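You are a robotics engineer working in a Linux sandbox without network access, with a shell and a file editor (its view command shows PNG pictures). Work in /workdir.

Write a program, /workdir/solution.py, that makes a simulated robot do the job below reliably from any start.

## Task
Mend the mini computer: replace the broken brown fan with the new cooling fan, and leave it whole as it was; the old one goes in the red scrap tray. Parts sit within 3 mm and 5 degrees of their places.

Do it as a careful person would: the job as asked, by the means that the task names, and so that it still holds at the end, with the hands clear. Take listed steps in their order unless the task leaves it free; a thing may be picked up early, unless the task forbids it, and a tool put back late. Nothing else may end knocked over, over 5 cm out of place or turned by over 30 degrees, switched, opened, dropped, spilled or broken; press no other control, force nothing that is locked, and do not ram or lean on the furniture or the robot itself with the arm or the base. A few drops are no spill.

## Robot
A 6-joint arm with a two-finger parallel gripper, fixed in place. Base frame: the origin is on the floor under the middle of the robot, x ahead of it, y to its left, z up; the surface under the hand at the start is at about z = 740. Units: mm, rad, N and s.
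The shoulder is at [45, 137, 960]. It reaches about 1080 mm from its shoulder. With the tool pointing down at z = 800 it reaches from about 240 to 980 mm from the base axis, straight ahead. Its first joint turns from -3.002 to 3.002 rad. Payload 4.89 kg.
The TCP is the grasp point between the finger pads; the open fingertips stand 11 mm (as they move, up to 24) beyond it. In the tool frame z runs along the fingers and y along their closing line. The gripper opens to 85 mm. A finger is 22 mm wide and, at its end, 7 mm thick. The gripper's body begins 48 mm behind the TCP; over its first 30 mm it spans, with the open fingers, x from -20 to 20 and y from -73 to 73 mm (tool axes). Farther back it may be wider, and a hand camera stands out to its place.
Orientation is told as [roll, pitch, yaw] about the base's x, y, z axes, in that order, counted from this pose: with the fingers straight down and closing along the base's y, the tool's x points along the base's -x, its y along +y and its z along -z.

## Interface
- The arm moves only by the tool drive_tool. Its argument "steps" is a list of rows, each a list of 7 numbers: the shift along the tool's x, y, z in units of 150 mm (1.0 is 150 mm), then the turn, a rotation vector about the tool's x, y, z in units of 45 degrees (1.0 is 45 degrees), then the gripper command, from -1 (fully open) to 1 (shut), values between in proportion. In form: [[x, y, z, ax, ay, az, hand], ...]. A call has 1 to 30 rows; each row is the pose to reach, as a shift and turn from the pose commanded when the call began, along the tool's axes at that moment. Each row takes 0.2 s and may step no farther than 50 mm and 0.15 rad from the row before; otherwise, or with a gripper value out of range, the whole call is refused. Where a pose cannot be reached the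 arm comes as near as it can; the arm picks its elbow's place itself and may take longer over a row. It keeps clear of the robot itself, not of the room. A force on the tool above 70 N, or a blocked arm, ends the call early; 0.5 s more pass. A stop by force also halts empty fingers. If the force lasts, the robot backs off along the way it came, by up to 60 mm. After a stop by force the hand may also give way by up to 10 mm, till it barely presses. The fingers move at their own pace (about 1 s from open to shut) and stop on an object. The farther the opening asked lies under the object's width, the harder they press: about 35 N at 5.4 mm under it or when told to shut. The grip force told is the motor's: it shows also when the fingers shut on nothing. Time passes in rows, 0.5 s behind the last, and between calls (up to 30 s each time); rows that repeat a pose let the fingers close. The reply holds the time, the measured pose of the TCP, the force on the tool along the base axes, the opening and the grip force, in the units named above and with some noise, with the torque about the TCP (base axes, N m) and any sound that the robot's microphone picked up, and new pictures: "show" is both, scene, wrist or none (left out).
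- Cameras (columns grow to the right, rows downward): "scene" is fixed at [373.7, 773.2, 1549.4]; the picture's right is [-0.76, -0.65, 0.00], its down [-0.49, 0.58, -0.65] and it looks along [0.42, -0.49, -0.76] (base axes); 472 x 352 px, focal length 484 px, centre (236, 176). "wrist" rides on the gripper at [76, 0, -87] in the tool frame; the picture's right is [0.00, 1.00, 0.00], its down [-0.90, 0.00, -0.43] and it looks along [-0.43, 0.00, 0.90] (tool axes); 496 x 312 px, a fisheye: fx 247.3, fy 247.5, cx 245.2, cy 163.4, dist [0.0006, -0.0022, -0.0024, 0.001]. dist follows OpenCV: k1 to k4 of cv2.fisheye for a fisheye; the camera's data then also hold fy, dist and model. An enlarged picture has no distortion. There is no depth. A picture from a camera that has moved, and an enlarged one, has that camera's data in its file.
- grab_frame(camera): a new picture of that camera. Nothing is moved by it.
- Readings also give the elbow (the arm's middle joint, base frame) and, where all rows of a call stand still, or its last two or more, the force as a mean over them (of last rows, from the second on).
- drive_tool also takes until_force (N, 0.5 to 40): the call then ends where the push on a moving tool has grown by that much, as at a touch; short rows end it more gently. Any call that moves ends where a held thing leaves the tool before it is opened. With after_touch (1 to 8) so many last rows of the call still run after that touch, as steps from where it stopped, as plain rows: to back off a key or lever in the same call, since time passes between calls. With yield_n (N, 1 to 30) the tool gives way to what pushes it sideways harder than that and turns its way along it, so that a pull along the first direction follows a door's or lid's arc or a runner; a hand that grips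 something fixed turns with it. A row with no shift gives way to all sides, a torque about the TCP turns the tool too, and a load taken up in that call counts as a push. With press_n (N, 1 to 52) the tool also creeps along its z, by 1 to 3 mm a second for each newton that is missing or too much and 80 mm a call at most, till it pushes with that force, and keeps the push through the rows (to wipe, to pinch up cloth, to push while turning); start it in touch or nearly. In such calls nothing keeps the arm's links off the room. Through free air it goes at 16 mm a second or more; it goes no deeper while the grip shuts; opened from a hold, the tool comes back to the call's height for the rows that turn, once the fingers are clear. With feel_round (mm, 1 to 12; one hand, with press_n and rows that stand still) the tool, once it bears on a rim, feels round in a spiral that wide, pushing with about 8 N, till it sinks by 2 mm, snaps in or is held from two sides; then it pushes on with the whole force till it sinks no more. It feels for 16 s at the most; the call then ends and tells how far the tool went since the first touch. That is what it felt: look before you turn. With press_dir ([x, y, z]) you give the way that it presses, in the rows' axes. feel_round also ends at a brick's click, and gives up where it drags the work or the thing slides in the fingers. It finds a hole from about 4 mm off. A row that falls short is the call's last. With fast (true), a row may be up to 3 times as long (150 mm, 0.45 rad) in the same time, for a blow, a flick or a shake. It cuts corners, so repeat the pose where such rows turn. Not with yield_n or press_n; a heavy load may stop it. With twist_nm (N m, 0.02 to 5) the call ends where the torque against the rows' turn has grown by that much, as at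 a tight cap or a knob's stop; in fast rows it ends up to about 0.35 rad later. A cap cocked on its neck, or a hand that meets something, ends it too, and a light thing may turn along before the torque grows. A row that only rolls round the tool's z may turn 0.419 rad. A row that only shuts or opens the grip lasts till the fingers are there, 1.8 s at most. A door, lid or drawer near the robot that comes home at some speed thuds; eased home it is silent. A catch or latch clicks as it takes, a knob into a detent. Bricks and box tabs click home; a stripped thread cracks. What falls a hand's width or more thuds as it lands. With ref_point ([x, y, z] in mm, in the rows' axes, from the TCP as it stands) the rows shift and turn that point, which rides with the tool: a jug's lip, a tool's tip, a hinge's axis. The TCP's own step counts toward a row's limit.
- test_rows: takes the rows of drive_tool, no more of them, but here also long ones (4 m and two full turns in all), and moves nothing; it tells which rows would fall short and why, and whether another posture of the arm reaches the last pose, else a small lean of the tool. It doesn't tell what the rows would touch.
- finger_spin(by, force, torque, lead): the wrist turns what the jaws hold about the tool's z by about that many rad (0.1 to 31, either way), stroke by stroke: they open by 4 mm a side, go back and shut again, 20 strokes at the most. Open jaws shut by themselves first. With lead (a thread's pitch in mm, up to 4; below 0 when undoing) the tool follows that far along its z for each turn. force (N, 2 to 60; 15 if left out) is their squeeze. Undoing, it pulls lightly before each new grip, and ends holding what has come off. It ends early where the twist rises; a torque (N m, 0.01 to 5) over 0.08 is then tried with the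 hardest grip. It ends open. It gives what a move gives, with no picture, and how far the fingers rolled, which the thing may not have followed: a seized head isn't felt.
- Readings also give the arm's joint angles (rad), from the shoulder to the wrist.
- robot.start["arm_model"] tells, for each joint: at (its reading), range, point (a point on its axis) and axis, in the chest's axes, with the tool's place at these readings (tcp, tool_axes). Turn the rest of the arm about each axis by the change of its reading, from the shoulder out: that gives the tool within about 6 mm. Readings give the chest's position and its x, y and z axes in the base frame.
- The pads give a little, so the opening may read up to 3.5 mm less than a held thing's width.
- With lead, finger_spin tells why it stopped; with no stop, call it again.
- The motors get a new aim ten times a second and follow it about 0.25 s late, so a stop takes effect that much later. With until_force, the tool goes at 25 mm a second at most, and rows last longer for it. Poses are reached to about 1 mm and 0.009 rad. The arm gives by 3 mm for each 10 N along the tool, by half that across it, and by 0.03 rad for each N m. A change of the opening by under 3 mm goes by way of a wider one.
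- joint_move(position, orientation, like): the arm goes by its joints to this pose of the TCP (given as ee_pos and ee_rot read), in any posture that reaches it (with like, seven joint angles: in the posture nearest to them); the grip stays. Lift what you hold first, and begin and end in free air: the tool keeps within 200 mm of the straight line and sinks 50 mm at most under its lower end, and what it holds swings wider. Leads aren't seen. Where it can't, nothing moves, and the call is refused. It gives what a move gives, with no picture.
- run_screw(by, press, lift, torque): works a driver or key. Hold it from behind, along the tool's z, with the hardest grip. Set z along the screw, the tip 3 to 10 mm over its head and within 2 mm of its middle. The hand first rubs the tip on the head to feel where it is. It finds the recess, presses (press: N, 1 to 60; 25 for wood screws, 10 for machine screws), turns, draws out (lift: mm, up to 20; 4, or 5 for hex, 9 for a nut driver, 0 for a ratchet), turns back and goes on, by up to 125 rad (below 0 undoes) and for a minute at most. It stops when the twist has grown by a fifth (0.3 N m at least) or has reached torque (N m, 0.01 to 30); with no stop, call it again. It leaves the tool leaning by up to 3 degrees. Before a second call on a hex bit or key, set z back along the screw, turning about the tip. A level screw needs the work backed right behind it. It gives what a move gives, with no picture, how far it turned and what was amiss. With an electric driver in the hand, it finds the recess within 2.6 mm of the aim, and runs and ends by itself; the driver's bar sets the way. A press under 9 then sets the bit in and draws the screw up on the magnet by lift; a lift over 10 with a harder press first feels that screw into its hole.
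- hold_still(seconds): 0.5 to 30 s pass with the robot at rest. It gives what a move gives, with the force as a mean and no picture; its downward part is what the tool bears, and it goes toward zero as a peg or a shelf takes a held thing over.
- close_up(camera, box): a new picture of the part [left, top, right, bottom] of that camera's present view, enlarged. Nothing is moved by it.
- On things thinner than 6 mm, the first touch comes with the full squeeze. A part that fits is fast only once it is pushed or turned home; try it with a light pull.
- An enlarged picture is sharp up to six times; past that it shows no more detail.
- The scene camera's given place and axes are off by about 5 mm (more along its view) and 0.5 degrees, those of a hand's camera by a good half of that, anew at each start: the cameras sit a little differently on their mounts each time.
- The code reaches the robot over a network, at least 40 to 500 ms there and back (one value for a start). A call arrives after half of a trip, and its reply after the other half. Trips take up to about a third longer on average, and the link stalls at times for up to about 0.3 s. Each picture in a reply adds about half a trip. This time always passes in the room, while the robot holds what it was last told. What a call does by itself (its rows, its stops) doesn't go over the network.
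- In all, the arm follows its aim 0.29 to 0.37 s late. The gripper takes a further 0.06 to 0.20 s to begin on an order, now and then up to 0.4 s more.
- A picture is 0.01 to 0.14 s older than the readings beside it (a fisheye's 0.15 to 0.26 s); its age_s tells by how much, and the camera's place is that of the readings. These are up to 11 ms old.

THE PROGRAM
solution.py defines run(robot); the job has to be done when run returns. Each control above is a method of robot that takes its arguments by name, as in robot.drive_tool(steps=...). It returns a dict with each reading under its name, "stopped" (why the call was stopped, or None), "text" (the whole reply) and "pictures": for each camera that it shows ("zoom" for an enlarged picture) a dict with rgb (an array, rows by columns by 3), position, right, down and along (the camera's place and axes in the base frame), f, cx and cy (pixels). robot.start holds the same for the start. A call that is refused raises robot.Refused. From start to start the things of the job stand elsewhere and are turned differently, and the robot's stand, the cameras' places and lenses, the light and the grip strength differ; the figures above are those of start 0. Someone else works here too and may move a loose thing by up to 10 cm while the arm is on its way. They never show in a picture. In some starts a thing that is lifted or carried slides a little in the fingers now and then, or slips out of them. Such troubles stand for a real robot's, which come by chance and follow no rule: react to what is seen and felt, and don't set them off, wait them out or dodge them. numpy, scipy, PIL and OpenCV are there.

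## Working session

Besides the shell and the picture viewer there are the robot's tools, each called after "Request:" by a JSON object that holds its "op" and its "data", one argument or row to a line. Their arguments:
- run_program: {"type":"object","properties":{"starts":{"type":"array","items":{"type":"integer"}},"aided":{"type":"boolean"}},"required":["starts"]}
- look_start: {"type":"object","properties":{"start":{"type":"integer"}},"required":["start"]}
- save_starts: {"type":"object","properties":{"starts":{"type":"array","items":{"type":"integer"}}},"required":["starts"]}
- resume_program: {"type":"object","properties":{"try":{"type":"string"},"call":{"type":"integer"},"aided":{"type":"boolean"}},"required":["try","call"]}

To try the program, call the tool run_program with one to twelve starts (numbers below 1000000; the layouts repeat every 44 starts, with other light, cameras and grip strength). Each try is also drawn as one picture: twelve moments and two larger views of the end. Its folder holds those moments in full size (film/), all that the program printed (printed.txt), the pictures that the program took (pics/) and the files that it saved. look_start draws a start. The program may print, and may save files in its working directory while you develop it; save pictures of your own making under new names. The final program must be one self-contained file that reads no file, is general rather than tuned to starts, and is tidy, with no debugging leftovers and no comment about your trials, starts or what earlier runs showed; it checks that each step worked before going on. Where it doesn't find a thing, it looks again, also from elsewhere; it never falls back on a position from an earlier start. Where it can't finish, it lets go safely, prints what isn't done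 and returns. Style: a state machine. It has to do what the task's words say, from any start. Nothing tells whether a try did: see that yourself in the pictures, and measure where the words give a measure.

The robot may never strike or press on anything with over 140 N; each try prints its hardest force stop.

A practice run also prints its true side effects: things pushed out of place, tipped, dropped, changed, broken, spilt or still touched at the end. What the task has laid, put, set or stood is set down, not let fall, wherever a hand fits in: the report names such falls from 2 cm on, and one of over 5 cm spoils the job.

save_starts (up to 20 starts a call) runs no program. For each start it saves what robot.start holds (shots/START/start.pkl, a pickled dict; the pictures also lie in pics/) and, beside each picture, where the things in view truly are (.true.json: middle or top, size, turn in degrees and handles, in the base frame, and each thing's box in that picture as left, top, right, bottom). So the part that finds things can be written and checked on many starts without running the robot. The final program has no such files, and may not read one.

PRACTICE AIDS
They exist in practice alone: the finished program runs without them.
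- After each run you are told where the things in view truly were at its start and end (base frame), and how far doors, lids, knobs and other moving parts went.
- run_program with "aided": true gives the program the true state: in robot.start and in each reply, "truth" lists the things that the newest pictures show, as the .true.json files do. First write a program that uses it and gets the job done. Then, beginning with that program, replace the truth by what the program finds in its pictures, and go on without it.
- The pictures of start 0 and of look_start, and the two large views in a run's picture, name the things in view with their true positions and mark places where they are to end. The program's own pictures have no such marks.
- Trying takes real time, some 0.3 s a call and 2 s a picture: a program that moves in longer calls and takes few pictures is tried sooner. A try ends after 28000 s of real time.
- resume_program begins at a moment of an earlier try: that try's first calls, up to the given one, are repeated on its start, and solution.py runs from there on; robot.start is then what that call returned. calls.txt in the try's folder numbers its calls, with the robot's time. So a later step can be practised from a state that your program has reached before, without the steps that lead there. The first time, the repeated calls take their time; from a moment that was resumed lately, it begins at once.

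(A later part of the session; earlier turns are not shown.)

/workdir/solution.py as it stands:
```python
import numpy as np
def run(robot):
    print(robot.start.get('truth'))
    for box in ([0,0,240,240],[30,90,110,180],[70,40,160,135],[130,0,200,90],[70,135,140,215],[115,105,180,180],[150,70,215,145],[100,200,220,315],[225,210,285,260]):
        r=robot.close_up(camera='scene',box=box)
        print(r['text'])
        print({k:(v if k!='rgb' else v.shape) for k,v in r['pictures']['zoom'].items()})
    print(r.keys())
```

Request:
{"op": "run_program", "data": {
  "starts": [0],
  "aided": true
}}

```text
start 0: the program ran to its end; ended at 1 s after 9 calls; force stops 0; side effects: none; picture: runs/004_start0/film.png
truly, at the start (base frame, mm): mini computer case middle [781.0, 527.0, 770.0], turned -123.0 degrees; cooling fan middle [688.0, 366.0, 747.0], turned -113.0 degrees; vented lid middle [781.0, 527.0, 805.0], turned -123.0 degrees; red scrap tray top [765.0, 236.0, 744.0], turned 76.0 degrees; red scrap tray middle [765.0, 236.0, 752.0], turned 76.0 degrees
truly, at the end (base frame, mm): mini computer case middle [781.0, 527.0, 770.0], turned -123.0 degrees; cooling fan middle [688.0, 366.0, 747.0], turned -113.0 degrees; vented lid middle [781.0, 527.0, 805.0], turned -123.0 degrees; red scrap tray top [765.0, 236.0, 744.0], turned 76.0 degrees; red scrap tray middle [765.0, 236.0, 752.0], turned 76.0 degrees
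cx and cy of its own
{'position': array([ 373.7,  773.2, 1549.4]), 'right': array([-0.7618, -0.6478,  0.    ]), 'down': array([-0.4949,  0.5821, -0.6452]), 'along': array([ 0.4179, -0.4915, -0.764 ]), 'f': 1891.2, 'cx': 885.2, 'cy': 336.4, 'age_s': 0.046, 'rgb': (352, 472, 3)}
3.70 times; it has an f, cx and cy of its own
{'position': array([ 373.7,  773.2, 1549.4]), 'right': array([-0.7618, -0.6478,  0.    ]), 'down': array([-0.4949,  0.5821, -0.6452]), 'along': array([ 0.4179, -0.4915, -0.764 ]), 'f': 1791.7, 'cx': 684.3, 'cy': 503.9, 'age_s': 0.044, 'rgb': (352, 472, 3)}
3.91 times; it has an f, cx and cy of its own
{'position': array([ 373.7,  773.2, 1549.4]), 'right': array([-0.7618, -0.6478,  0.    ]), 'down': array([-0.4949,  0.5821, -0.6452]), 'along': array([ 0.4179, -0.4915, -0.764 ]), 'f': 1891.2, 'cx': 513.7, 'cy': 688.4, 'age_s': 0.041, 'rgb': (352, 472, 3)}
4.40 times; it has an f, cx and cy of its own
{'position': array([ 373.7,  773.2, 1549.4]), 'right': array([-0.7618, -0.6478,  0.    ]), 'down': array([-0.4949,  0.5821, -0.6452]), 'along': array([ 0.4179, -0.4915, -0.764 ]), 'f': 2127.6, 'cx': 812.4, 'cy': 180.4, 'age_s': 0.048, 'rgb': (352, 472, 3)}
4.69 times; it has an f, cx and cy of its own
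{'position': array([ 373.7,  773.2, 1549.4]), 'right': array([-0.7618, -0.6478,  0.    ]), 'down': array([-0.4949,  0.5821, -0.6452]), 'along': array([ 0.4179, -0.4915, -0.764 ]), 'f': 2269.5, 'cx': 651.4, 'cy': 333.2, 'age_s': 0.056, 'rgb': (352, 472, 3)}
4.69 times; it has an f, cx and cy of its own
{'position': array([ 373.7,  773.2, 1549.4]), 'right': array([-0.7618, -0.6478,  0.    ]), 'down': array([-0.4949,  0.5821, -0.6452]), 'along': array([ 0.4179, -0.4915, -0.764 ]), 'f': 2269.5, 'cx': 487.1, 'cy': 497.5, 'age_s': 0.03, 'rgb': (352, 472, 3)}
3.06 times; it has an f, cx and cy of its own
{'position': array([ 373.7,  773.2, 1549.4]), 'right': array([-0.7618, -0.6478,  0.    ]), 'down': array([-0.4949,  0.5821, -0.6452]), 'along': array([ 0.4179, -0.4915, -0.764 ]), 'f': 1480.1, 'cx': 468.6, 'cy': -73.5, 'age_s': 0.037, 'rgb': (352, 472, 3)}
7.04 times; it has an f, cx and cy of its own
{'position': array([ 373.7,  773.2, 1549.4]), 'right': array([-0.7618, -0.6478,  0.    ]), 'down': array([-0.4949,  0.5821, -0.6452]), 'along': array([ 0.4179, -0.4915, -0.764 ]), 'f': 3404.2, 'cx': 102.2, 'cy': -239.4, 'age_s': 0.024, 'rgb': (352, 472, 3)}
dict_keys(['stopped', 'text', '7.04 times; it has an f, cx and cy of its own', 'truth', 'pictures'])
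```

```bash
cd /workdir; ls -R runs/004_start0 | head -60; cat runs/004_start0/calls.txt; cat > dev/sheet.py <<'E'
import sys,cv2,numpy as np
out=sys.argv[1]; cols=int(sys.argv[2]); sc=float(sys.argv[3]); fs=sys.argv[4:]
ims=[cv2.imread(f) for f in fs]
h=max(i.shape[0] for i in ims); w=max(i.shape[1] for i in ims)
R=(len(ims)+cols-1)//cols
S=np.zeros((int(R*h*sc)+2,int(cols*w*sc)+2,3),np.uint8)
for k,(im,f) in enumerate(zip(ims,fs)):
    im=cv2.resize(im,None,fx=sc,fy=sc,interpolation=cv2.INTER_CUBIC if sc>1 else cv2.INTER_AREA)
    cv2.putText(im,'/'.join(f.split('/')[-3:]).replace('pics/','')[:-4],(3,12),0,0.4,(0,255,255),1)
    y=int(k//cols*h*sc);x=int(k%cols*w*sc)
    S[y:y+im.shape[0],x:x+im.shape[1]]=im
cv2.imwrite(out,S)
E
python3 dev/sheet.py dev/s.png 3 1.3 runs/004_start0/pics/*zoom*.png
```

```text
runs/004_start0:
calls.txt
film
film.png
pics
printed.txt
solution.py

runs/004_start0/film:
00_0s.png
01_0s.png
02_0s.png
03_0s.png
04_0s.png
05_0s.png
06_1s.png
07_1s.png
08_1s.png
09_1s.png
10_1s.png
11_1s.png

runs/004_start0/pics:
000_scene.json
000_scene.png
000_wrist.json
000_wrist.png
001_zoom.json
001_zoom.png
002_zoom.json
002_zoom.png
003_zoom.json
003_zoom.png
004_zoom.json
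004_zoom.png
005_zoom.json
005_zoom.png
006_zoom.json
006_zoom.png
007_zoom.json
007_zoom.png
008_zoom.json
008_zoom.png
009_zoom.json
009_zoom.png
1 0.1 s close_up
2 0.2 s close_up
3 0.3 s close_up
4 0.5 s close_up
5 0.6 s close_up
6 0.7 s close_up
7 0.9 s close_up
8 1.0 s close_up
9 1.1 s close_up
```

View /workdir/dev/s.png

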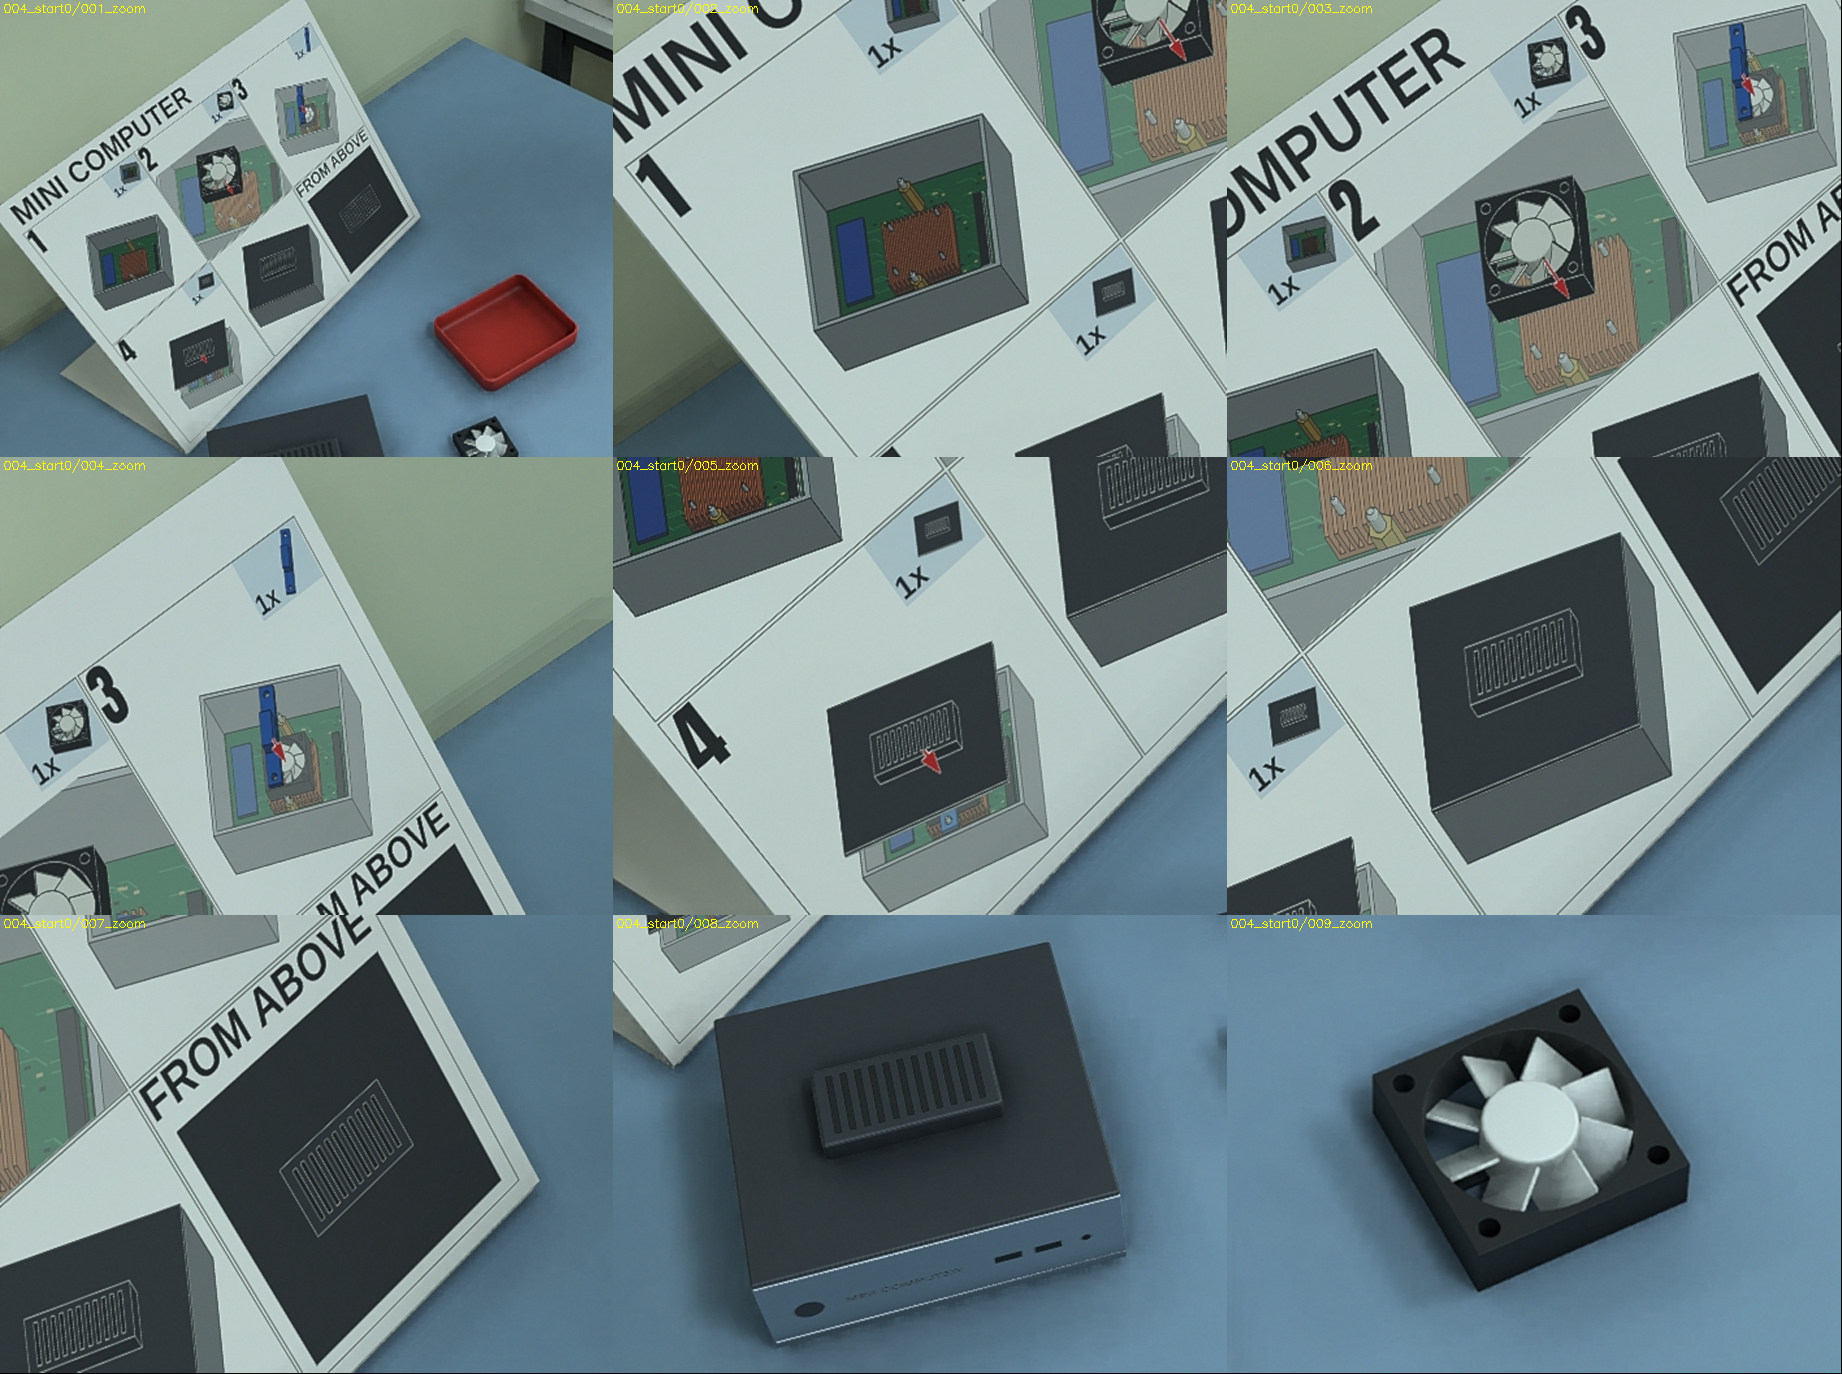

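```bash
cd /workdir; cat > dev/xlib.py <<'E'
import numpy as np, cv2, pickle, time
from scipy.spatial.transform import Rotation as Rot
R0=np.diag([-1.,1.,-1.])
def Rof(rpy): return Rot.from_euler('xyz',rpy).as_matrix()@R0
def down(yaw): return Rof([0,0,yaw])
def tip(w): return 11+np.sqrt(57.49**2-(37-(85-w)/2)**2)-44
class Arm:
    def __init__(s,robot):
        s.r=robot; s.last=robot.start; s.p=np.array(s.last['ee_pos'],float); s.R=Rof(s.last['ee_rot']); s.g=-1.; s.log=[]
        s.truth={}; s.upd(robot.start)
    def upd(s,r):
        for t in r.get('truth',[]) or []:
            if 'centre' in t: s.truth[t['name']]=t
    def meas(s): return np.array(s.last['ee_pos'],float),Rof(s.last['ee_rot'])
    def rows(s,ps,**kw):
        rows=[list(s.R.T@(p-s.p)/150)+list(Rot.from_matrix(s.R.T@R).as_rotvec()/(np.pi/4))+[g] for p,R,g in ps]
        r=s.r.drive_tool(steps=[[float(x) for x in w] for w in rows],**kw); s.last=r; s.upd(r)
        s.g=ps[-1][2]
        if r['stopped']: s.p,s.R=s.meas()
        else: s.p,s.R=ps[-1][0].copy(),ps[-1][1].copy()
        print('t',r['time'],'cmd',np.round(ps[-1][0],1),'pos',r['ee_pos'],r['ee_rot'],'F',r['wrist_force'],'M',r['moment'],'o',r['opening'],r['grasp_force'],'|',r['stopped'],[k for k in r if k not in('stopped','text','truth','pictures','time','ee_pos','ee_rot','wrist_force','moment','opening','grasp_force','joint angles','elbow','chest position','chest axes')])
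        return r
    def go(s,p,R=None,step=40,hold=0,g=None,**kw):
        p=np.array(p,float); R=s.R if R is None else R
        if np.isscalar(R): R=down(R)
        g=s.g if g is None else g
        rv=Rot.from_matrix(s.R.T@R).as_rotvec()
        n=max(1,int(np.ceil(max(np.linalg.norm(p-s.p)/step,np.linalg.norm(rv)/0.14))))
        ps=[(s.p+(p-s.p)*k/n,s.R@Rot.from_rotvec(rv*k/n).as_matrix(),g) for k in range(1,n+1)]+[(p,R,g)]*hold
        for i in range(0,len(ps),30):
            r=s.rows(ps[i:i+30],**kw)
            if r['stopped']: break
        return r
    def grip(s,w,n=2): return s.rows([(s.p,s.R,float(np.clip(1-2*w/85,-1,1)))]*n)
    def pic(s,tag,cam='wrist',box=None):
        r=s.r.grab_frame(camera=cam) if box is None else s.r.close_up(camera=cam,box=[int(b) for b in box])
        s.upd(r)
        P=list(r['pictures'].values())[0]
        s.log.append(dict(tag=tag,P=P,ee=s.meas(),truth=dict(s.truth),o=s.last['opening']))
        return P
    def save(s): pickle.dump(s.log,open('log.pkl','wb'))
def proj(P,X):
    d=np.atleast_2d(X)-P['position']; x,y,z=d@P['right'],d@P['down'],d@P['along']
    if P.get('model')=='fisheye':
        r=np.hypot(x,y); th=np.arctan2(r,z); k=P['dist']; t=th*(1+k[0]*th**2+k[1]*th**4+k[2]*th**6+k[3]*th**8)/np.maximum(r,1e-9)
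        return np.c_[P['cx']+P['f']*x*t,P['cy']+P['fy']*y*t]
    return np.c_[P['cx']+P['f']*x/z,P['cy']+P['f']*y/z]
E
cat > dev/e1.py <<'E'
def run(robot):
    a=Arm(robot)
    c=a.truth['mini computer case']; C=np.array(c['centre']); cy=np.radians(c['yaw'])
    yaw=(cy+np.pi/2)%np.pi-np.pi/2
    # finger tip heights on the table
    a.go([560,450,900],yaw)
    for w in (85,50,10):
        a.grip(w,3)
        a.go([560,450,740+tip(w)+6],hold=2)
        r=a.go([560,450,740+tip(w)-6],step=1,until_force=3)
        print(r['text'])
        a.go([560,450,790],hold=2)
    a.grip(85)
    a.go([560,450,900])
    a.go([C[0],C[1],900],hold=2)
    P=a.pic('lid'); 
    a.pic('lidz',box=[120,60,370,220])
    a.go([C[0],C[1],850],hold=2)
    a.pic('lid')
    a.grip(55)
    a.go([C[0],C[1],803+tip(38)+2],step=15,hold=2)
    a.pic('lid')
    r=a.grip(0,3); print(r['text'])
    a.pic('lid')
    a.go(a.p+[0,0,15],step=3,hold=3)
    a.go(a.p+[0,0,25],step=10,hold=3)
    a.pic('lidup'); a.pic('s','scene')
    a.go([560,480,a.p[2]],step=30,hold=2)
    a.go([560,480,a.p[2]-40-53+6],step=20,hold=2)
    r=a.go(a.p-[0,0,12],step=1,until_force=4); print(r['text'])
    a.grip(55,3)
    a.go(a.p+[0,0,130]); a.grip(85)
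    a.go([C[0],C[1],920],hold=2)
    a.pic('in'); a.pic('inz',box=[140,70,350,210]); a.pic('s','scene',box=[100,200,220,315])
    a.go([C[0],C[1],850],hold=2)
    a.pic('in'); a.pic('inz',box=[160,90,330,210])
    print(a.truth)
    a.save()
E
cat dev/xlib.py dev/e1.py > solution.py
```

```text
(no output)
```

Request:
{"op": "run_program", "data": {
  "starts": [0],
  "aided": true
}}

```text
start 0: the program ran to its end; ended at 58 s after 42 calls; force stops 0; side effects: none; picture: runs/005_start0/film.png
truly, at the start (base frame, mm): mini computer case middle [781.0, 527.0, 770.0], turned -123.0 degrees; cooling fan middle [688.0, 366.0, 747.0], turned -113.0 degrees; vented lid middle [781.0, 527.0, 805.0], turned -123.0 degrees; red scrap tray top [765.0, 236.0, 744.0], turned 76.0 degrees; red scrap tray middle [765.0, 236.0, 752.0], turned 76.0 degrees
truly, at the end (base frame, mm): mini computer case middle [780.0, 527.0, 770.0], turned -123.0 degrees; cooling fan middle [688.0, 366.0, 747.0], turned -113.0 degrees; blue fan clip middle [780.0, 527.0, 789.0], turned -123.0 degrees; vented lid middle [560.0, 480.0, 752.0], turned -123.0 degrees; broken brown fan middle [780.0, 527.0, 773.0], turned -123.0 degrees; red scrap tray top [765.0, 236.0, 744.0], turned 76.0 degrees; computer leaflet middle [1038.0, 371.0, 873.0], turned -83.0 degrees; red scrap tray middle [765.0, 236.0, 752.0], turned 76.0 degrees
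 0.0, 1.559, 2.295, 1.574, -0.421]
elbow: [296.8, 160.3, 1276.0]
joints allow a turn about the tool's z of: [3.491, -2.618]
chest position: [0.2, 0.0, 960.0]
chest axes: [[1.0, 0.0, 0.0], [0.0, 1.0, 0.0], [0.0, 0.0, 1.0]]
stopped in row 9: the force on the tool changed by as much as was asked; the commanded pose now lies on the row's line, as far along as the tool got
t 49.7 cmd [559.3 479.8 774.6] pos [559.3, 479.8, 774.5] [-0.005, -0.002, 0.991] F [-0.3, 0.6, -0.3] M [0.02, 0.0, 0.01] o 55.2 0.0 | None ['mean force', "joints allow a turn about the tool's z of"]
t 51.2 cmd [559.3 479.8 904.6] pos [561.5, 480.6, 905.7] [-0.005, -0.003, 0.991] F [-0.9, -0.1, 0.9] M [-0.01, -0.02, 0.01] o 55.2 0.0 | None ["joints allow a turn about the tool's z of"]
t 53.0 cmd [559.3 479.8 904.6] pos [561.6, 480.6, 905.6] [-0.005, -0.002, 0.991] F [0.3, 0.5, 0.4] M [0.0, 0.02, -0.03] o 85.2 0.0 | None ['mean force', "joints allow a turn about the tool's z of"]
t 55.3 cmd [781. 527. 920.] pos [781.5, 527.9, 919.3] [-0.005, -0.002, 0.991] F [0.3, 0.2, 0.9] M [-0.03, 0.01, -0.01] o 85.2 0.0 | None ['mean force', "joints allow a turn about the tool's z of"]
t 57.2 cmd [781. 527. 850.] pos [780.8, 527.1, 848.6] [-0.005, -0.002, 0.991] F [0.6, -0.2, 0.8] M [-0.02, 0.0, 0.03] o 85.2 0.1 | None ['mean force', "joints allow a turn about the tool's z of"]
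{'mini computer case': {'name': 'mini computer case', 'centre': [780.0, 527.0, 770.0], 'size': [160.0, 140.0, 60.0], 'yaw': -123.0, 'tilt': 0, 'foot_top_z': [740.0, 800.0]}, 'cooling fan': {'name': 'cooling fan', 'centre': [688.0, 366.0, 747.0], 'size': [50.0, 50.0, 15.0], 'yaw': -113.0, 'tilt': 0, 'foot_top_z': [740.0, 755.0]}, 'vented lid': {'name': 'vented lid', 'centre': [560.0, 480.0, 752.0], 'size': [160.0, 140.0, 24.0], 'yaw': -123.0, 'tilt': 0, 'foot_top_z': [740.0, 764.0]}, 'red scrap tray': {'name': 'red scrap tray', 'centre': [765.0, 236.0, 752.0], 'size': [130.0, 110.0, 25.0], 'yaw': 76.0, 'tilt': 0, 'foot_top_z': [740.0, 765.0]}, 'computer leaflet': {'name': 'computer leaflet', 'centre': [1038.0, 371.0, 873.0], 'size': [420.0, 193.0, 265.0], 'yaw': -83.0, 'tilt': 0, 'foot_top_z': [740.0, 1005.0]}, 'blue fan clip': {'name': 'blue fan clip', 'centre': [780.0, 527.0, 789.0], 'size': [16.0, 100.0, 15.0], 'yaw': -123.0, 'tilt': 0, 'foot_top_z': [781.0, 796.0]}, 'broken brown fan': {'name': 'broken brown fan', 'centre': [780.0, 527.0, 773.0], 'size': [50.0, 50.0, 15.0], 'yaw': -123.0, 'tilt': 0, 'foot_top_z': [766.0, 781.0]}}
```

```bash
cd /workdir; cat runs/005_start0/printed.txt | cut -c1-330; ls runs/005_start0/ runs/005_start0/pics;  python3 dev/sheet.py dev/s.png 3 1.25 $(ls runs/005_start0/pics/*.png | tail -n +3)
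```

```text
t 2.6 cmd [560. 450. 900.] pos [559.6, 450.0, 901.1] [-0.004, 0.001, 0.991] F [0.1, -0.2, -1.0] M [0.0, 0.02, 0.01] o 85.0 0.1 | None ["joints allow a turn about the tool's z of"]
t 4.0 cmd [560. 450. 900.] pos [559.6, 450.0, 901.0] [-0.002, 0.0, 0.989] F [-0.1, 0.3, 0.1] M [0.0, -0.05, 0.05] o 85.0 0.1 | None ['mean force', "joints allow a turn about the tool's z of"]
t 5.9 cmd [560. 450. 757.] pos [559.4, 449.8, 755.2] [-0.002, 0.0, 0.989] F [0.3, -0.6, -0.4] M [0.02, 0.02, 0.0] o 85.0 0.1 | None ['mean force', "joints allow a turn about the tool's z of"]
t 8.2 cmd [560. 450. 745.] pos [559.3, 449.7, 750.9] [-0.002, 0.0, 0.991] F [0.1, -0.3, 0.3] M [-0.01, 0.02, 0.01] o 85.0 0.1 | stopped in row 9: the force on the tool changed by as much as was asked; the commanded pose now lies on the row's line, as far along as the tool got ["joints allow a turn about the tool's z of", 'stoppe
time: 8.2
ee_pos: [559.3, 449.7, 750.9]
ee_rot: [-0.002, 0.0, 0.991]
wrist_force: [0.1, -0.3, 0.3]
moment: [-0.01, 0.02, 0.01]
opening: 85.0
grasp_force: 0.1
joint angles: [0.532, 0.738, 0.0, 1.635, 2.374, 1.573, -0.457]
elbow: [302.0, 151.3, 1275.0]
joints allow a turn about the tool's z of: [3.491, -2.443]
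chest position: [0.2, 0.0, 960.0]
chest axes: [[1.0, 0.0, 0.0], [0.0, 1.0, 0.0], [0.0, 0.0, 1.0]]
stopped in row 9: the force on the tool changed by as much as was asked; the commanded pose now lies on the row's line, as far along as the tool got
t 9.5 cmd [560. 450. 790.] pos [561.2, 450.3, 790.3] [-0.002, 0.0, 0.991] F [0.1, 0.2, -0.1] M [-0.02, 0.01, -0.01] o 85.0 0.2 | None ['mean force', "joints allow a turn about the tool's z of"]
t 11.4 cmd [560. 450. 790.] pos [561.2, 450.3, 790.3] [-0.002, 0.0, 0.991] F [0.7, 0.4, 0.3] M [0.0, -0.01, 0.02] o 50.6 0.0 | None ['mean force', "joints allow a turn about the tool's z of"]
t 12.7 cmd [560.  450.  767.1] pos [560.9, 449.2, 768.0] [-0.002, 0.0, 0.991] F [0.2, -0.3, 0.4] M [0.04, 0.04, -0.01] o 50.6 0.0 | None ['mean force', "joints allow a turn about the tool's z of"]
t 15.1 cmd [560.  450.  755.1] pos [560.4, 449.8, 760.9] [-0.002, 0.0, 0.991] F [-0.2, -0.7, 1.1] M [0.01, -0.01, -0.02] o 50.6 0.0 | stopped in row 9: the force on the tool changed by as much as was asked; the commanded pose now lies on the row's line, as far along as the tool got ["joints allow a turn about the tool's z of", '
time: 15.1
ee_pos: [560.4, 449.8, 760.9]
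ee_rot: [-0.002, 0.0, 0.991]
wrist_force: [-0.2, -0.7, 1.1]
moment: [0.01, -0.01, -0.02]
opening: 50.6
grasp_force: 0.0
joint angles: [0.532, 0.723, 0.0, 1.63, 2.353, 1.573, -0.457]
elbow: [300.8, 148.8, 1279.8]
joints allow a turn about the tool's z of: [3.491, -2.443]
chest position: [0.2, 0.0, 960.0]
chest axes: [[1.0, 0.0, 0.0], [0.0, 1.0, 0.0], [0.0, 0.0, 1.0]]
stopped in row 9: the force on the tool changed by as much as was asked; the commanded pose now lies on the row's line, as far along as the tool got
t 16.4 cmd [560. 450. 790.] pos [560.2, 448.6, 789.6] [-0.002, 0.0, 0.989] F [-0.5, -0.4, -0.1] M [0.04, 0.0, -0.01] o 50.6 0.1 | None ['mean force', "joints allow a turn about the tool's z of"]
t 18.4 cmd [560. 450. 790.] pos [560.1, 448.6, 789.6] [-0.002, 0.0, 0.991] F [-0.5, 0.0, 0.4] M [-0.02, 0.03, 0.0] o 10.2 0.1 | None ['mean force', "joints allow a turn about the tool's z of"]
t 19.6 cmd [560.  450.  770.5] pos [560.9, 449.2, 771.0] [-0.002, 0.0, 0.991] F [-0.4, -0.6, -0.1] M [0.01, -0.05, -0.02] o 10.2 0.2 | None ['mean force', "joints allow a turn about the tool's z of"]
t 21.9 cmd [560.  450.  758.5] pos [560.8, 450.4, 764.4] [-0.002, 0.0, 0.991] F [1.1, -0.3, 1.2] M [0.01, 0.01, -0.03] o 10.2 0.1 | stopped in row 8: the force on the tool changed by as much as was asked; the commanded pose now lies on the row's line, as far along as the tool got ["joints allow a turn about the tool's z of", 'st
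time: 21.9
ee_pos: [560.8, 450.4, 764.4]
ee_rot: [-0.002, 0.0, 0.991]
wrist_force: [1.1, -0.3, 1.2]
moment: [0.01, 0.01, -0.03]
opening: 10.2
grasp_force: 0.1
joint angles: [0.532, 0.717, 0.0, 1.627, 2.346, 1.573, -0.457]
elbow: [295.5, 144.9, 1280.9]
joints allow a turn about the tool's z of: [3.491, -2.443]
chest position: [0.2, 0.0, 960.0]
chest axes: [[1.0, 0.0, 0.0], [0.0, 1.0, 0.0], [0.0, 0.0, 1.0]]
stopped in row 8: the force on the tool changed by as much as was asked; the commanded pose now lies on the row's line, as far along as the tool got
t 23.2 cmd [560. 450. 790.] pos [558.9, 451.2, 789.4] [-0.002, 0.0, 0.991] F [0.1, 0.7, 0.0] M [-0.03, 0.02, -0.02] o 10.2 0.0 | None ['mean force', "joints allow a turn about the tool's z of"]
t 25.3 cmd [560. 450. 790.] pos [558.9, 451.2, 789.4] [-0.002, 0.0, 0.991] F [-0.2, -0.2, -0.2] M [0.04, -0.02, 0.0] o 85.3 0.1 | None ['mean force', "joints allow a turn about the tool's z of"]
t 26.6 cmd [560. 450. 900.] pos [558.2, 450.7, 900.9] [-0.003, -0.002, 0.991] F [-0.4, 0.0, 0.3] M [-0.01, 0.01, 0.0] o 85.3 0.1 | None ["joints allow a turn about the tool's z of"]
t 28.9 cmd [781. 527. 900.] pos [778.8, 527.4, 898.2] [-0.002, 0.0, 0.99] F [0.8, -0.1, 0.9] M [-0.03, -0.01, 0.05] o 85.3 0.0 | None ['mean force', "joints allow a turn about the tool's z of"]
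t 30.7 cmd [781. 527. 850.] pos [778.1, 527.9, 851.0] [-0.002, 0.0, 0.991] F [-0.5, 0.2, 0.4] M [0.01, -0.02, 0.03] o 85.3 0.0 | None ['mean force', "joints allow a turn about the tool's z of"]
t 32.5 cmd [781. 527. 850.] pos [778.1, 527.9, 851.1] [-0.002, 0.0, 0.991] F [0.5, -0.6, -0.8] M [-0.02, 0.0, -0.02] o 55.1 0.1 | None ['mean force', "joints allow a turn about the tool's z of"]
t 34.1 cmd [781.  527.  827.9] pos [778.6, 528.2, 826.9] [-0.002, 0.0, 0.991] F [-0.3, 0.3, -0.1] M [-0.03, -0.03, 0.04] o 55.1 0.0 | None ['mean force', "joints allow a turn about the tool's z of"]
t 36.1 cmd [781.  527.  827.9] pos [780.4, 526.7, 827.7] [-0.005, -0.002, 0.991] F [5.9, -3.1, -0.4] M [-0.09, 0.06, 0.0] o 40.2 34.0 | None ['mean force', "joints allow a turn about the tool's z of"]
time: 36.1
ee_pos: [780.4, 526.7, 827.7]
ee_rot: [-0.005, -0.002, 0.991]
wrist_force: [5.9, -3.1, -0.4]
mean force: [3.07, -1.68, 0.5]
moment: [-0.09, 0.06, 0.0]
opening: 40.2
grasp_force: 34.0
joint angles: [0.482, 1.18, 0.0, 0.525, 1.709, 1.576, -0.51]
elbow: [404.5, 188.5, 1123.0]
joints allow a turn about the tool's z of: [3.491, -2.443]
chest position: [0.3, -0.1, 960.0]
chest axes: [[1.0, 0.0, -0.0001], [0.0, 1.0, 0.0001], [0.0001, -0.0001, 1.0]]
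t 38.5 cmd [781.  527.  842.9] pos [780.1, 527.2, 842.1] [-0.003, -0.002, 0.991] F [0.8, 0.2, -0.8] M [0.0, 0.0, 0.02] o 40.2 34.9 | None ['mean force', "joints allow a turn about the tool's z of", 'heard']
t 40.5 cmd [781.  527.  867.9] pos [780.2, 528.7, 867.7] [-0.003, -0.002, 0.991] F [0.0, 0.6, -1.5] M [-0.03, 0.02, 0.0] o 40.2 34.5 | None ['mean force', "joints allow a turn about the tool's z of"]
t 43.4 cmd [560.  480.  867.9] pos [558.4, 481.5, 868.0] [-0.003, -0.002, 0.991] F [-0.2, 0.3, -0.4] M [0.01, 0.04, 0.0] o 40.2 34.2 | None ['mean force', "joints allow a turn about the tool's z of"]
t 45.5 cmd [560.  480.  780.9] pos [559.4, 479.6, 781.5] [-0.003, -0.002, 0.991] F [0.2, 0.3, -1.8] M [-0.03, 0.0, 0.0] o 40.2 34.7 | None ['mean force', "joints allow a turn about the tool's z of"]
t 48.0 cmd [560.  480.  768.9] pos [559.3, 479.8, 774.6] [-0.003, -0.002, 0.991] F [0.5, 0.4, -0.6] M [-0.01, 0.03, 0.01] o 40.2 33.9 | stopped in row 9: the force on the tool changed by as much as was asked; the commanded pose now lies on the row's line, as far along as the tool got ["joints allow a turn about the tool's z of",
time: 48.0
ee_pos: [559.3, 479.8, 774.6]
ee_rot: [-0.003, -0.002, 0.991]
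wrist_force: [0.5, 0.4, -0.6]
moment: [-0.01, 0.03, 0.01]
opening: 40.2
grasp_force: 33.9
joint angles: [0.572, 0.735, 0.0, 1.559, 2.295, 1.574, -0.421]
elbow: [296.8, 160.3, 1276.0]
joints allow a turn about the tool's z of: [3.491, -2.618]
chest position: [0.2, 0.0, 960.0]
chest axes: [[1.0, 0.0, 0.0], [0.0, 1.0, 0.0], [0.0, 0.0, 1.0]]
stopped in row 9: the force on the tool changed by as much as was asked; the commanded pose now lies on the row's line, as far along as the tool got
t 49.7 cmd [559.3 479.8 774.6] pos [559.3, 479.8, 774.5] [-0.005, -0.002, 0.991] F [-0.3, 0.6, -0.3] M [0.02, 0.0, 0.01] o 55.2 0.0 | None ['mean force', "joints allow a turn about the tool's z of"]
t 51.2 cmd [559.3 479.8 904.6] pos [561.5, 480.6, 905.7] [-0.005, -0.003, 0.991] F [-0.9, -0.1, 0.9] M [-0.01, -0.02, 0.01] o 55.2 0.0 | None ["joints allow a turn about the tool's z of"]
t 53.0 cmd [559.3 479.8 904.6] pos [561.6, 480.6, 905.6] [-0.005, -0.002, 0.991] F [0.3, 0.5, 0.4] M [0.0, 0.02, -0.03] o 85.2 0.0 | None ['mean force', "joints allow a turn about the tool's z of"]
t 55.3 cmd [781. 527. 920.] pos [781.5, 527.9, 919.3] [-0.005, -0.002, 0.991] F [0.3, 0.2, 0.9] M [-0.03, 0.01, -0.01] o 85.2 0.0 | None ['mean force', "joints allow a turn about the tool's z of"]
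t 57.2 cmd [781. 527. 850.] pos [780.8, 527.1, 848.6] [-0.005, -0.002, 0.991] F [0.6, -0.2, 0.8] M [-0.02, 0.0, 0.03] o 85.2 0.1 | None ['mean force', "joints allow a turn about the tool's z of"]
{'mini computer case': {'name': 'mini computer case', 'centre': [780.0, 527.0, 770.0], 'size': [160.0, 140.0, 60.0], 'yaw': -123.0, 'tilt': 0, 'foot_top_z': [740.0, 800.0]}, 'cooling fan': {'name': 'cooling fan', 'centre': [688.0, 366.0, 747.0], 'size': [50.0, 50.0, 15.0], 'yaw': -113.0, 'tilt': 0, 'foot_top_z': [740.0, 755.0]},
runs/005_start0/:
calls.txt
film
film.png
log.pkl
pics
printed.txt
solution.py

runs/005_start0/pics:
000_scene.json
000_scene.png
000_wrist.json
000_wrist.png
022_wrist.json
022_wrist.png
023_zoom.json
023_zoom.png
025_wrist.json
025_wrist.png
029_wrist.json
029_wrist.png
031_wrist.json
031_wrist.png
035_wrist.json
035_wrist.png
036_scene.json
036_scene.png
046_wrist.json
046_wrist.png
047_zoom.json
047_zoom.png
048_zoom.json
048_zoom.png
050_wrist.json
050_wrist.png
051_zoom.json
051_zoom.png
```

View /workdir/dev/s.png

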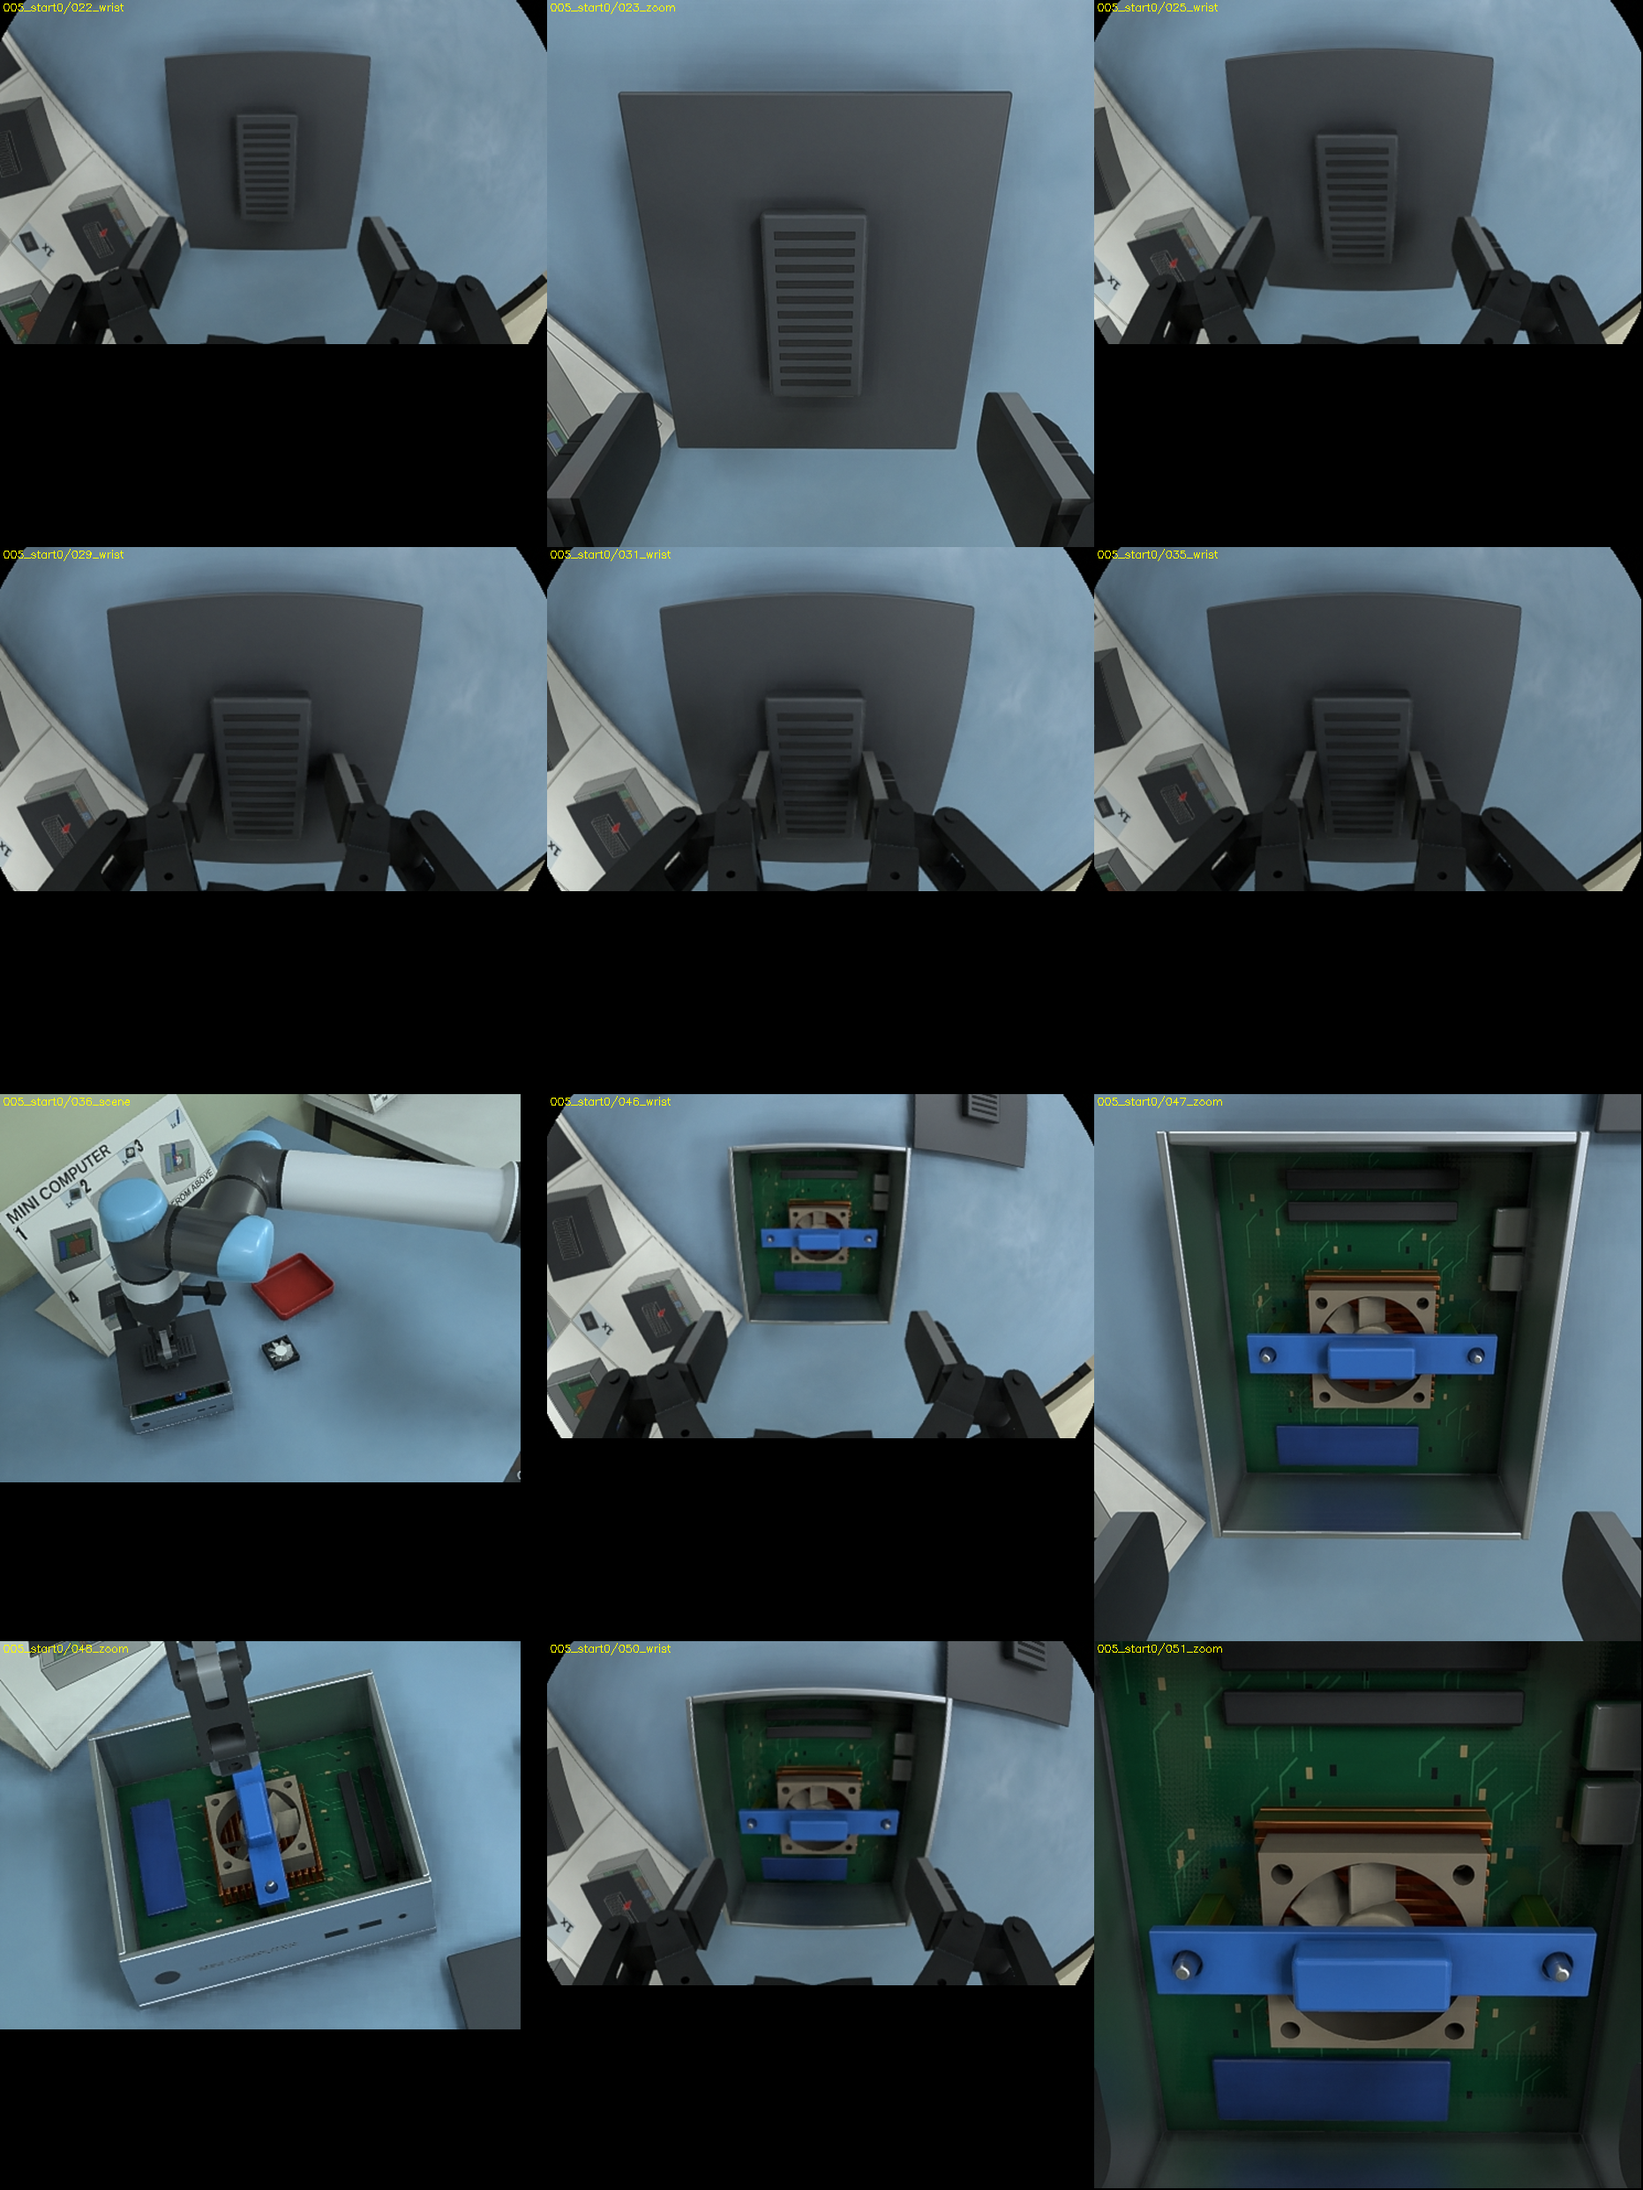

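```bash
cd /workdir; tail -5 runs/005_start0/calls.txt; cat runs/005_start0/pics/047_zoom.json; echo; cat runs/005_start0/pics/046_wrist.json; sed -i "s/\[k for k in r if k not in('stopped'.*\])$/r.get('heard',''),r.get('mean force',''))/; s/'|',r\['stopped'\],/'|',(r['stopped'] or '')[:50],/" dev/xlib.py; grep -n "print('t'" dev/xlib.py
cat >> dev/xlib.py <<'E'
def fine(a,p,R=None,tol=0.25,n=4,**kw):
    p=np.array(p,float); R=a.R if R is None else (down(R) if np.isscalar(R) else R)
    a.go(p,R,hold=1,**kw)
    for i in range(n):
        q,Q=a.meas(); e=p-q; w=Rot.from_matrix(R@Q.T)
        if np.linalg.norm(e)<tol and w.magnitude()<0.003: break
        a.go(a.p+e,w.as_matrix()@a.R,hold=1)
E
cat > dev/e2.py <<'E'
def run(robot):
    a=Arm(robot)
    C=np.array([780.3,527,0]); cy=np.radians(-123)
    y0=cy+np.pi
    Z=lambda z:C+[0,0,z]
    fine(a,Z(850),y0-np.pi/2)
    a.pic('in'); a.pic('inz',box=[160,90,330,210])
    a.grip(30)
    fine(a,Z(785+24.3+1),y0-np.pi/2)
    a.pic('in'); a.pic('inz',box=[160,120,330,260])
    r=a.grip(0,3)
    a.pic('inz',box=[130,120,360,280])
    a.go(a.p+[0,0,15],step=2,hold=3)
    a.go(a.p+[0,0,45],step=10,hold=3)
    a.pic('up'); a.pic('inz',box=[130,120,360,280])
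    z=a.p[2]
    a.go([640,650,z],hold=1)
    a.go([640,650,z-60-41+6],hold=1)
    a.pic('dn')
    r=a.go(a.p-[0,0,12],step=1,until_force=4)
    a.grip(30,3)
    a.go(a.p+[0,0,30],hold=1); a.pic('clipz',box=[130,100,360,280])
    a.go(a.p+[0,0,80]); a.grip(62)
    fine(a,Z(850),y0-np.pi/2)
    a.pic('in'); a.pic('inz',box=[170,100,320,220])
    fine(a,Z(768+21.1),y0-np.pi/2)
    a.pic('in')
    r=a.grip(0,3)
    a.pic('inz',box=[160,120,330,280])
    a.go(a.p+[0,0,15],step=2,hold=3)
    a.go(a.p+[0,0,45],step=10,hold=3)
    a.pic('up'); a.pic('inz',box=[160,120,330,280])
    a.go([765,236,a.p[2]],hold=1)
    a.go([765,236,744+2+21+6],hold=1)
    r=a.go(a.p-[0,0,12],step=1,until_force=4)
    a.grip(62,3)
    a.go(a.p+[0,0,100],hold=1); a.pic('tray')
    fine(a,Z(850),y0-np.pi/2)
    a.pic('in'); a.pic('inz',box=[170,100,320,220])
    fine(a,Z(815),y0-np.pi/2)
    a.pic('inz',box=[160,110,330,250])
    fine(a,Z(850),y0)
    a.pic('inz',box=[170,100,320,220])
    print(a.truth)
    a.save()
E
cat dev/xlib.py dev/e2.py > solution.py
```

```text
38 55.5 s close_up
39 55.6 s close_up
40 57.2 s drive_tool
41 57.3 s grab_frame
42 57.4 s close_up
{"position": [740.2, 464.1, 1006.5], "right": [-0.8367, 0.5477, -0.0048], "down": [0.492, 0.7555, 0.4328], "along": [0.2406, 0.3597, -0.9015], "f": 519.6, "cx": 248.4, "cy": 305.2, "age_s": 0.205}
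{"position": [740.2, 464.1, 1006.4], "right": [-0.8367, 0.5478, -0.0047], "down": [0.4922, 0.7554, 0.4326], "along": [0.2405, 0.3596, -0.9015], "f": 247.3, "cx": 245.2, "cy": 163.4, "fy": 247.5, "dist": [0.0006, -0.0022, -0.0024, 0.001], "model": "fisheye", "age_s": 0.197}21:        print('t',r['time'],'cmd',np.round(ps[-1][0],1),'pos',r['ee_pos'],r['ee_rot'],'F',r['wrist_force'],'M',r['moment'],'o',r['opening'],r['grasp_force'],'|',(r['stopped'] or '')[:50],r.get('heard',''),r.get('mean force',''))
```

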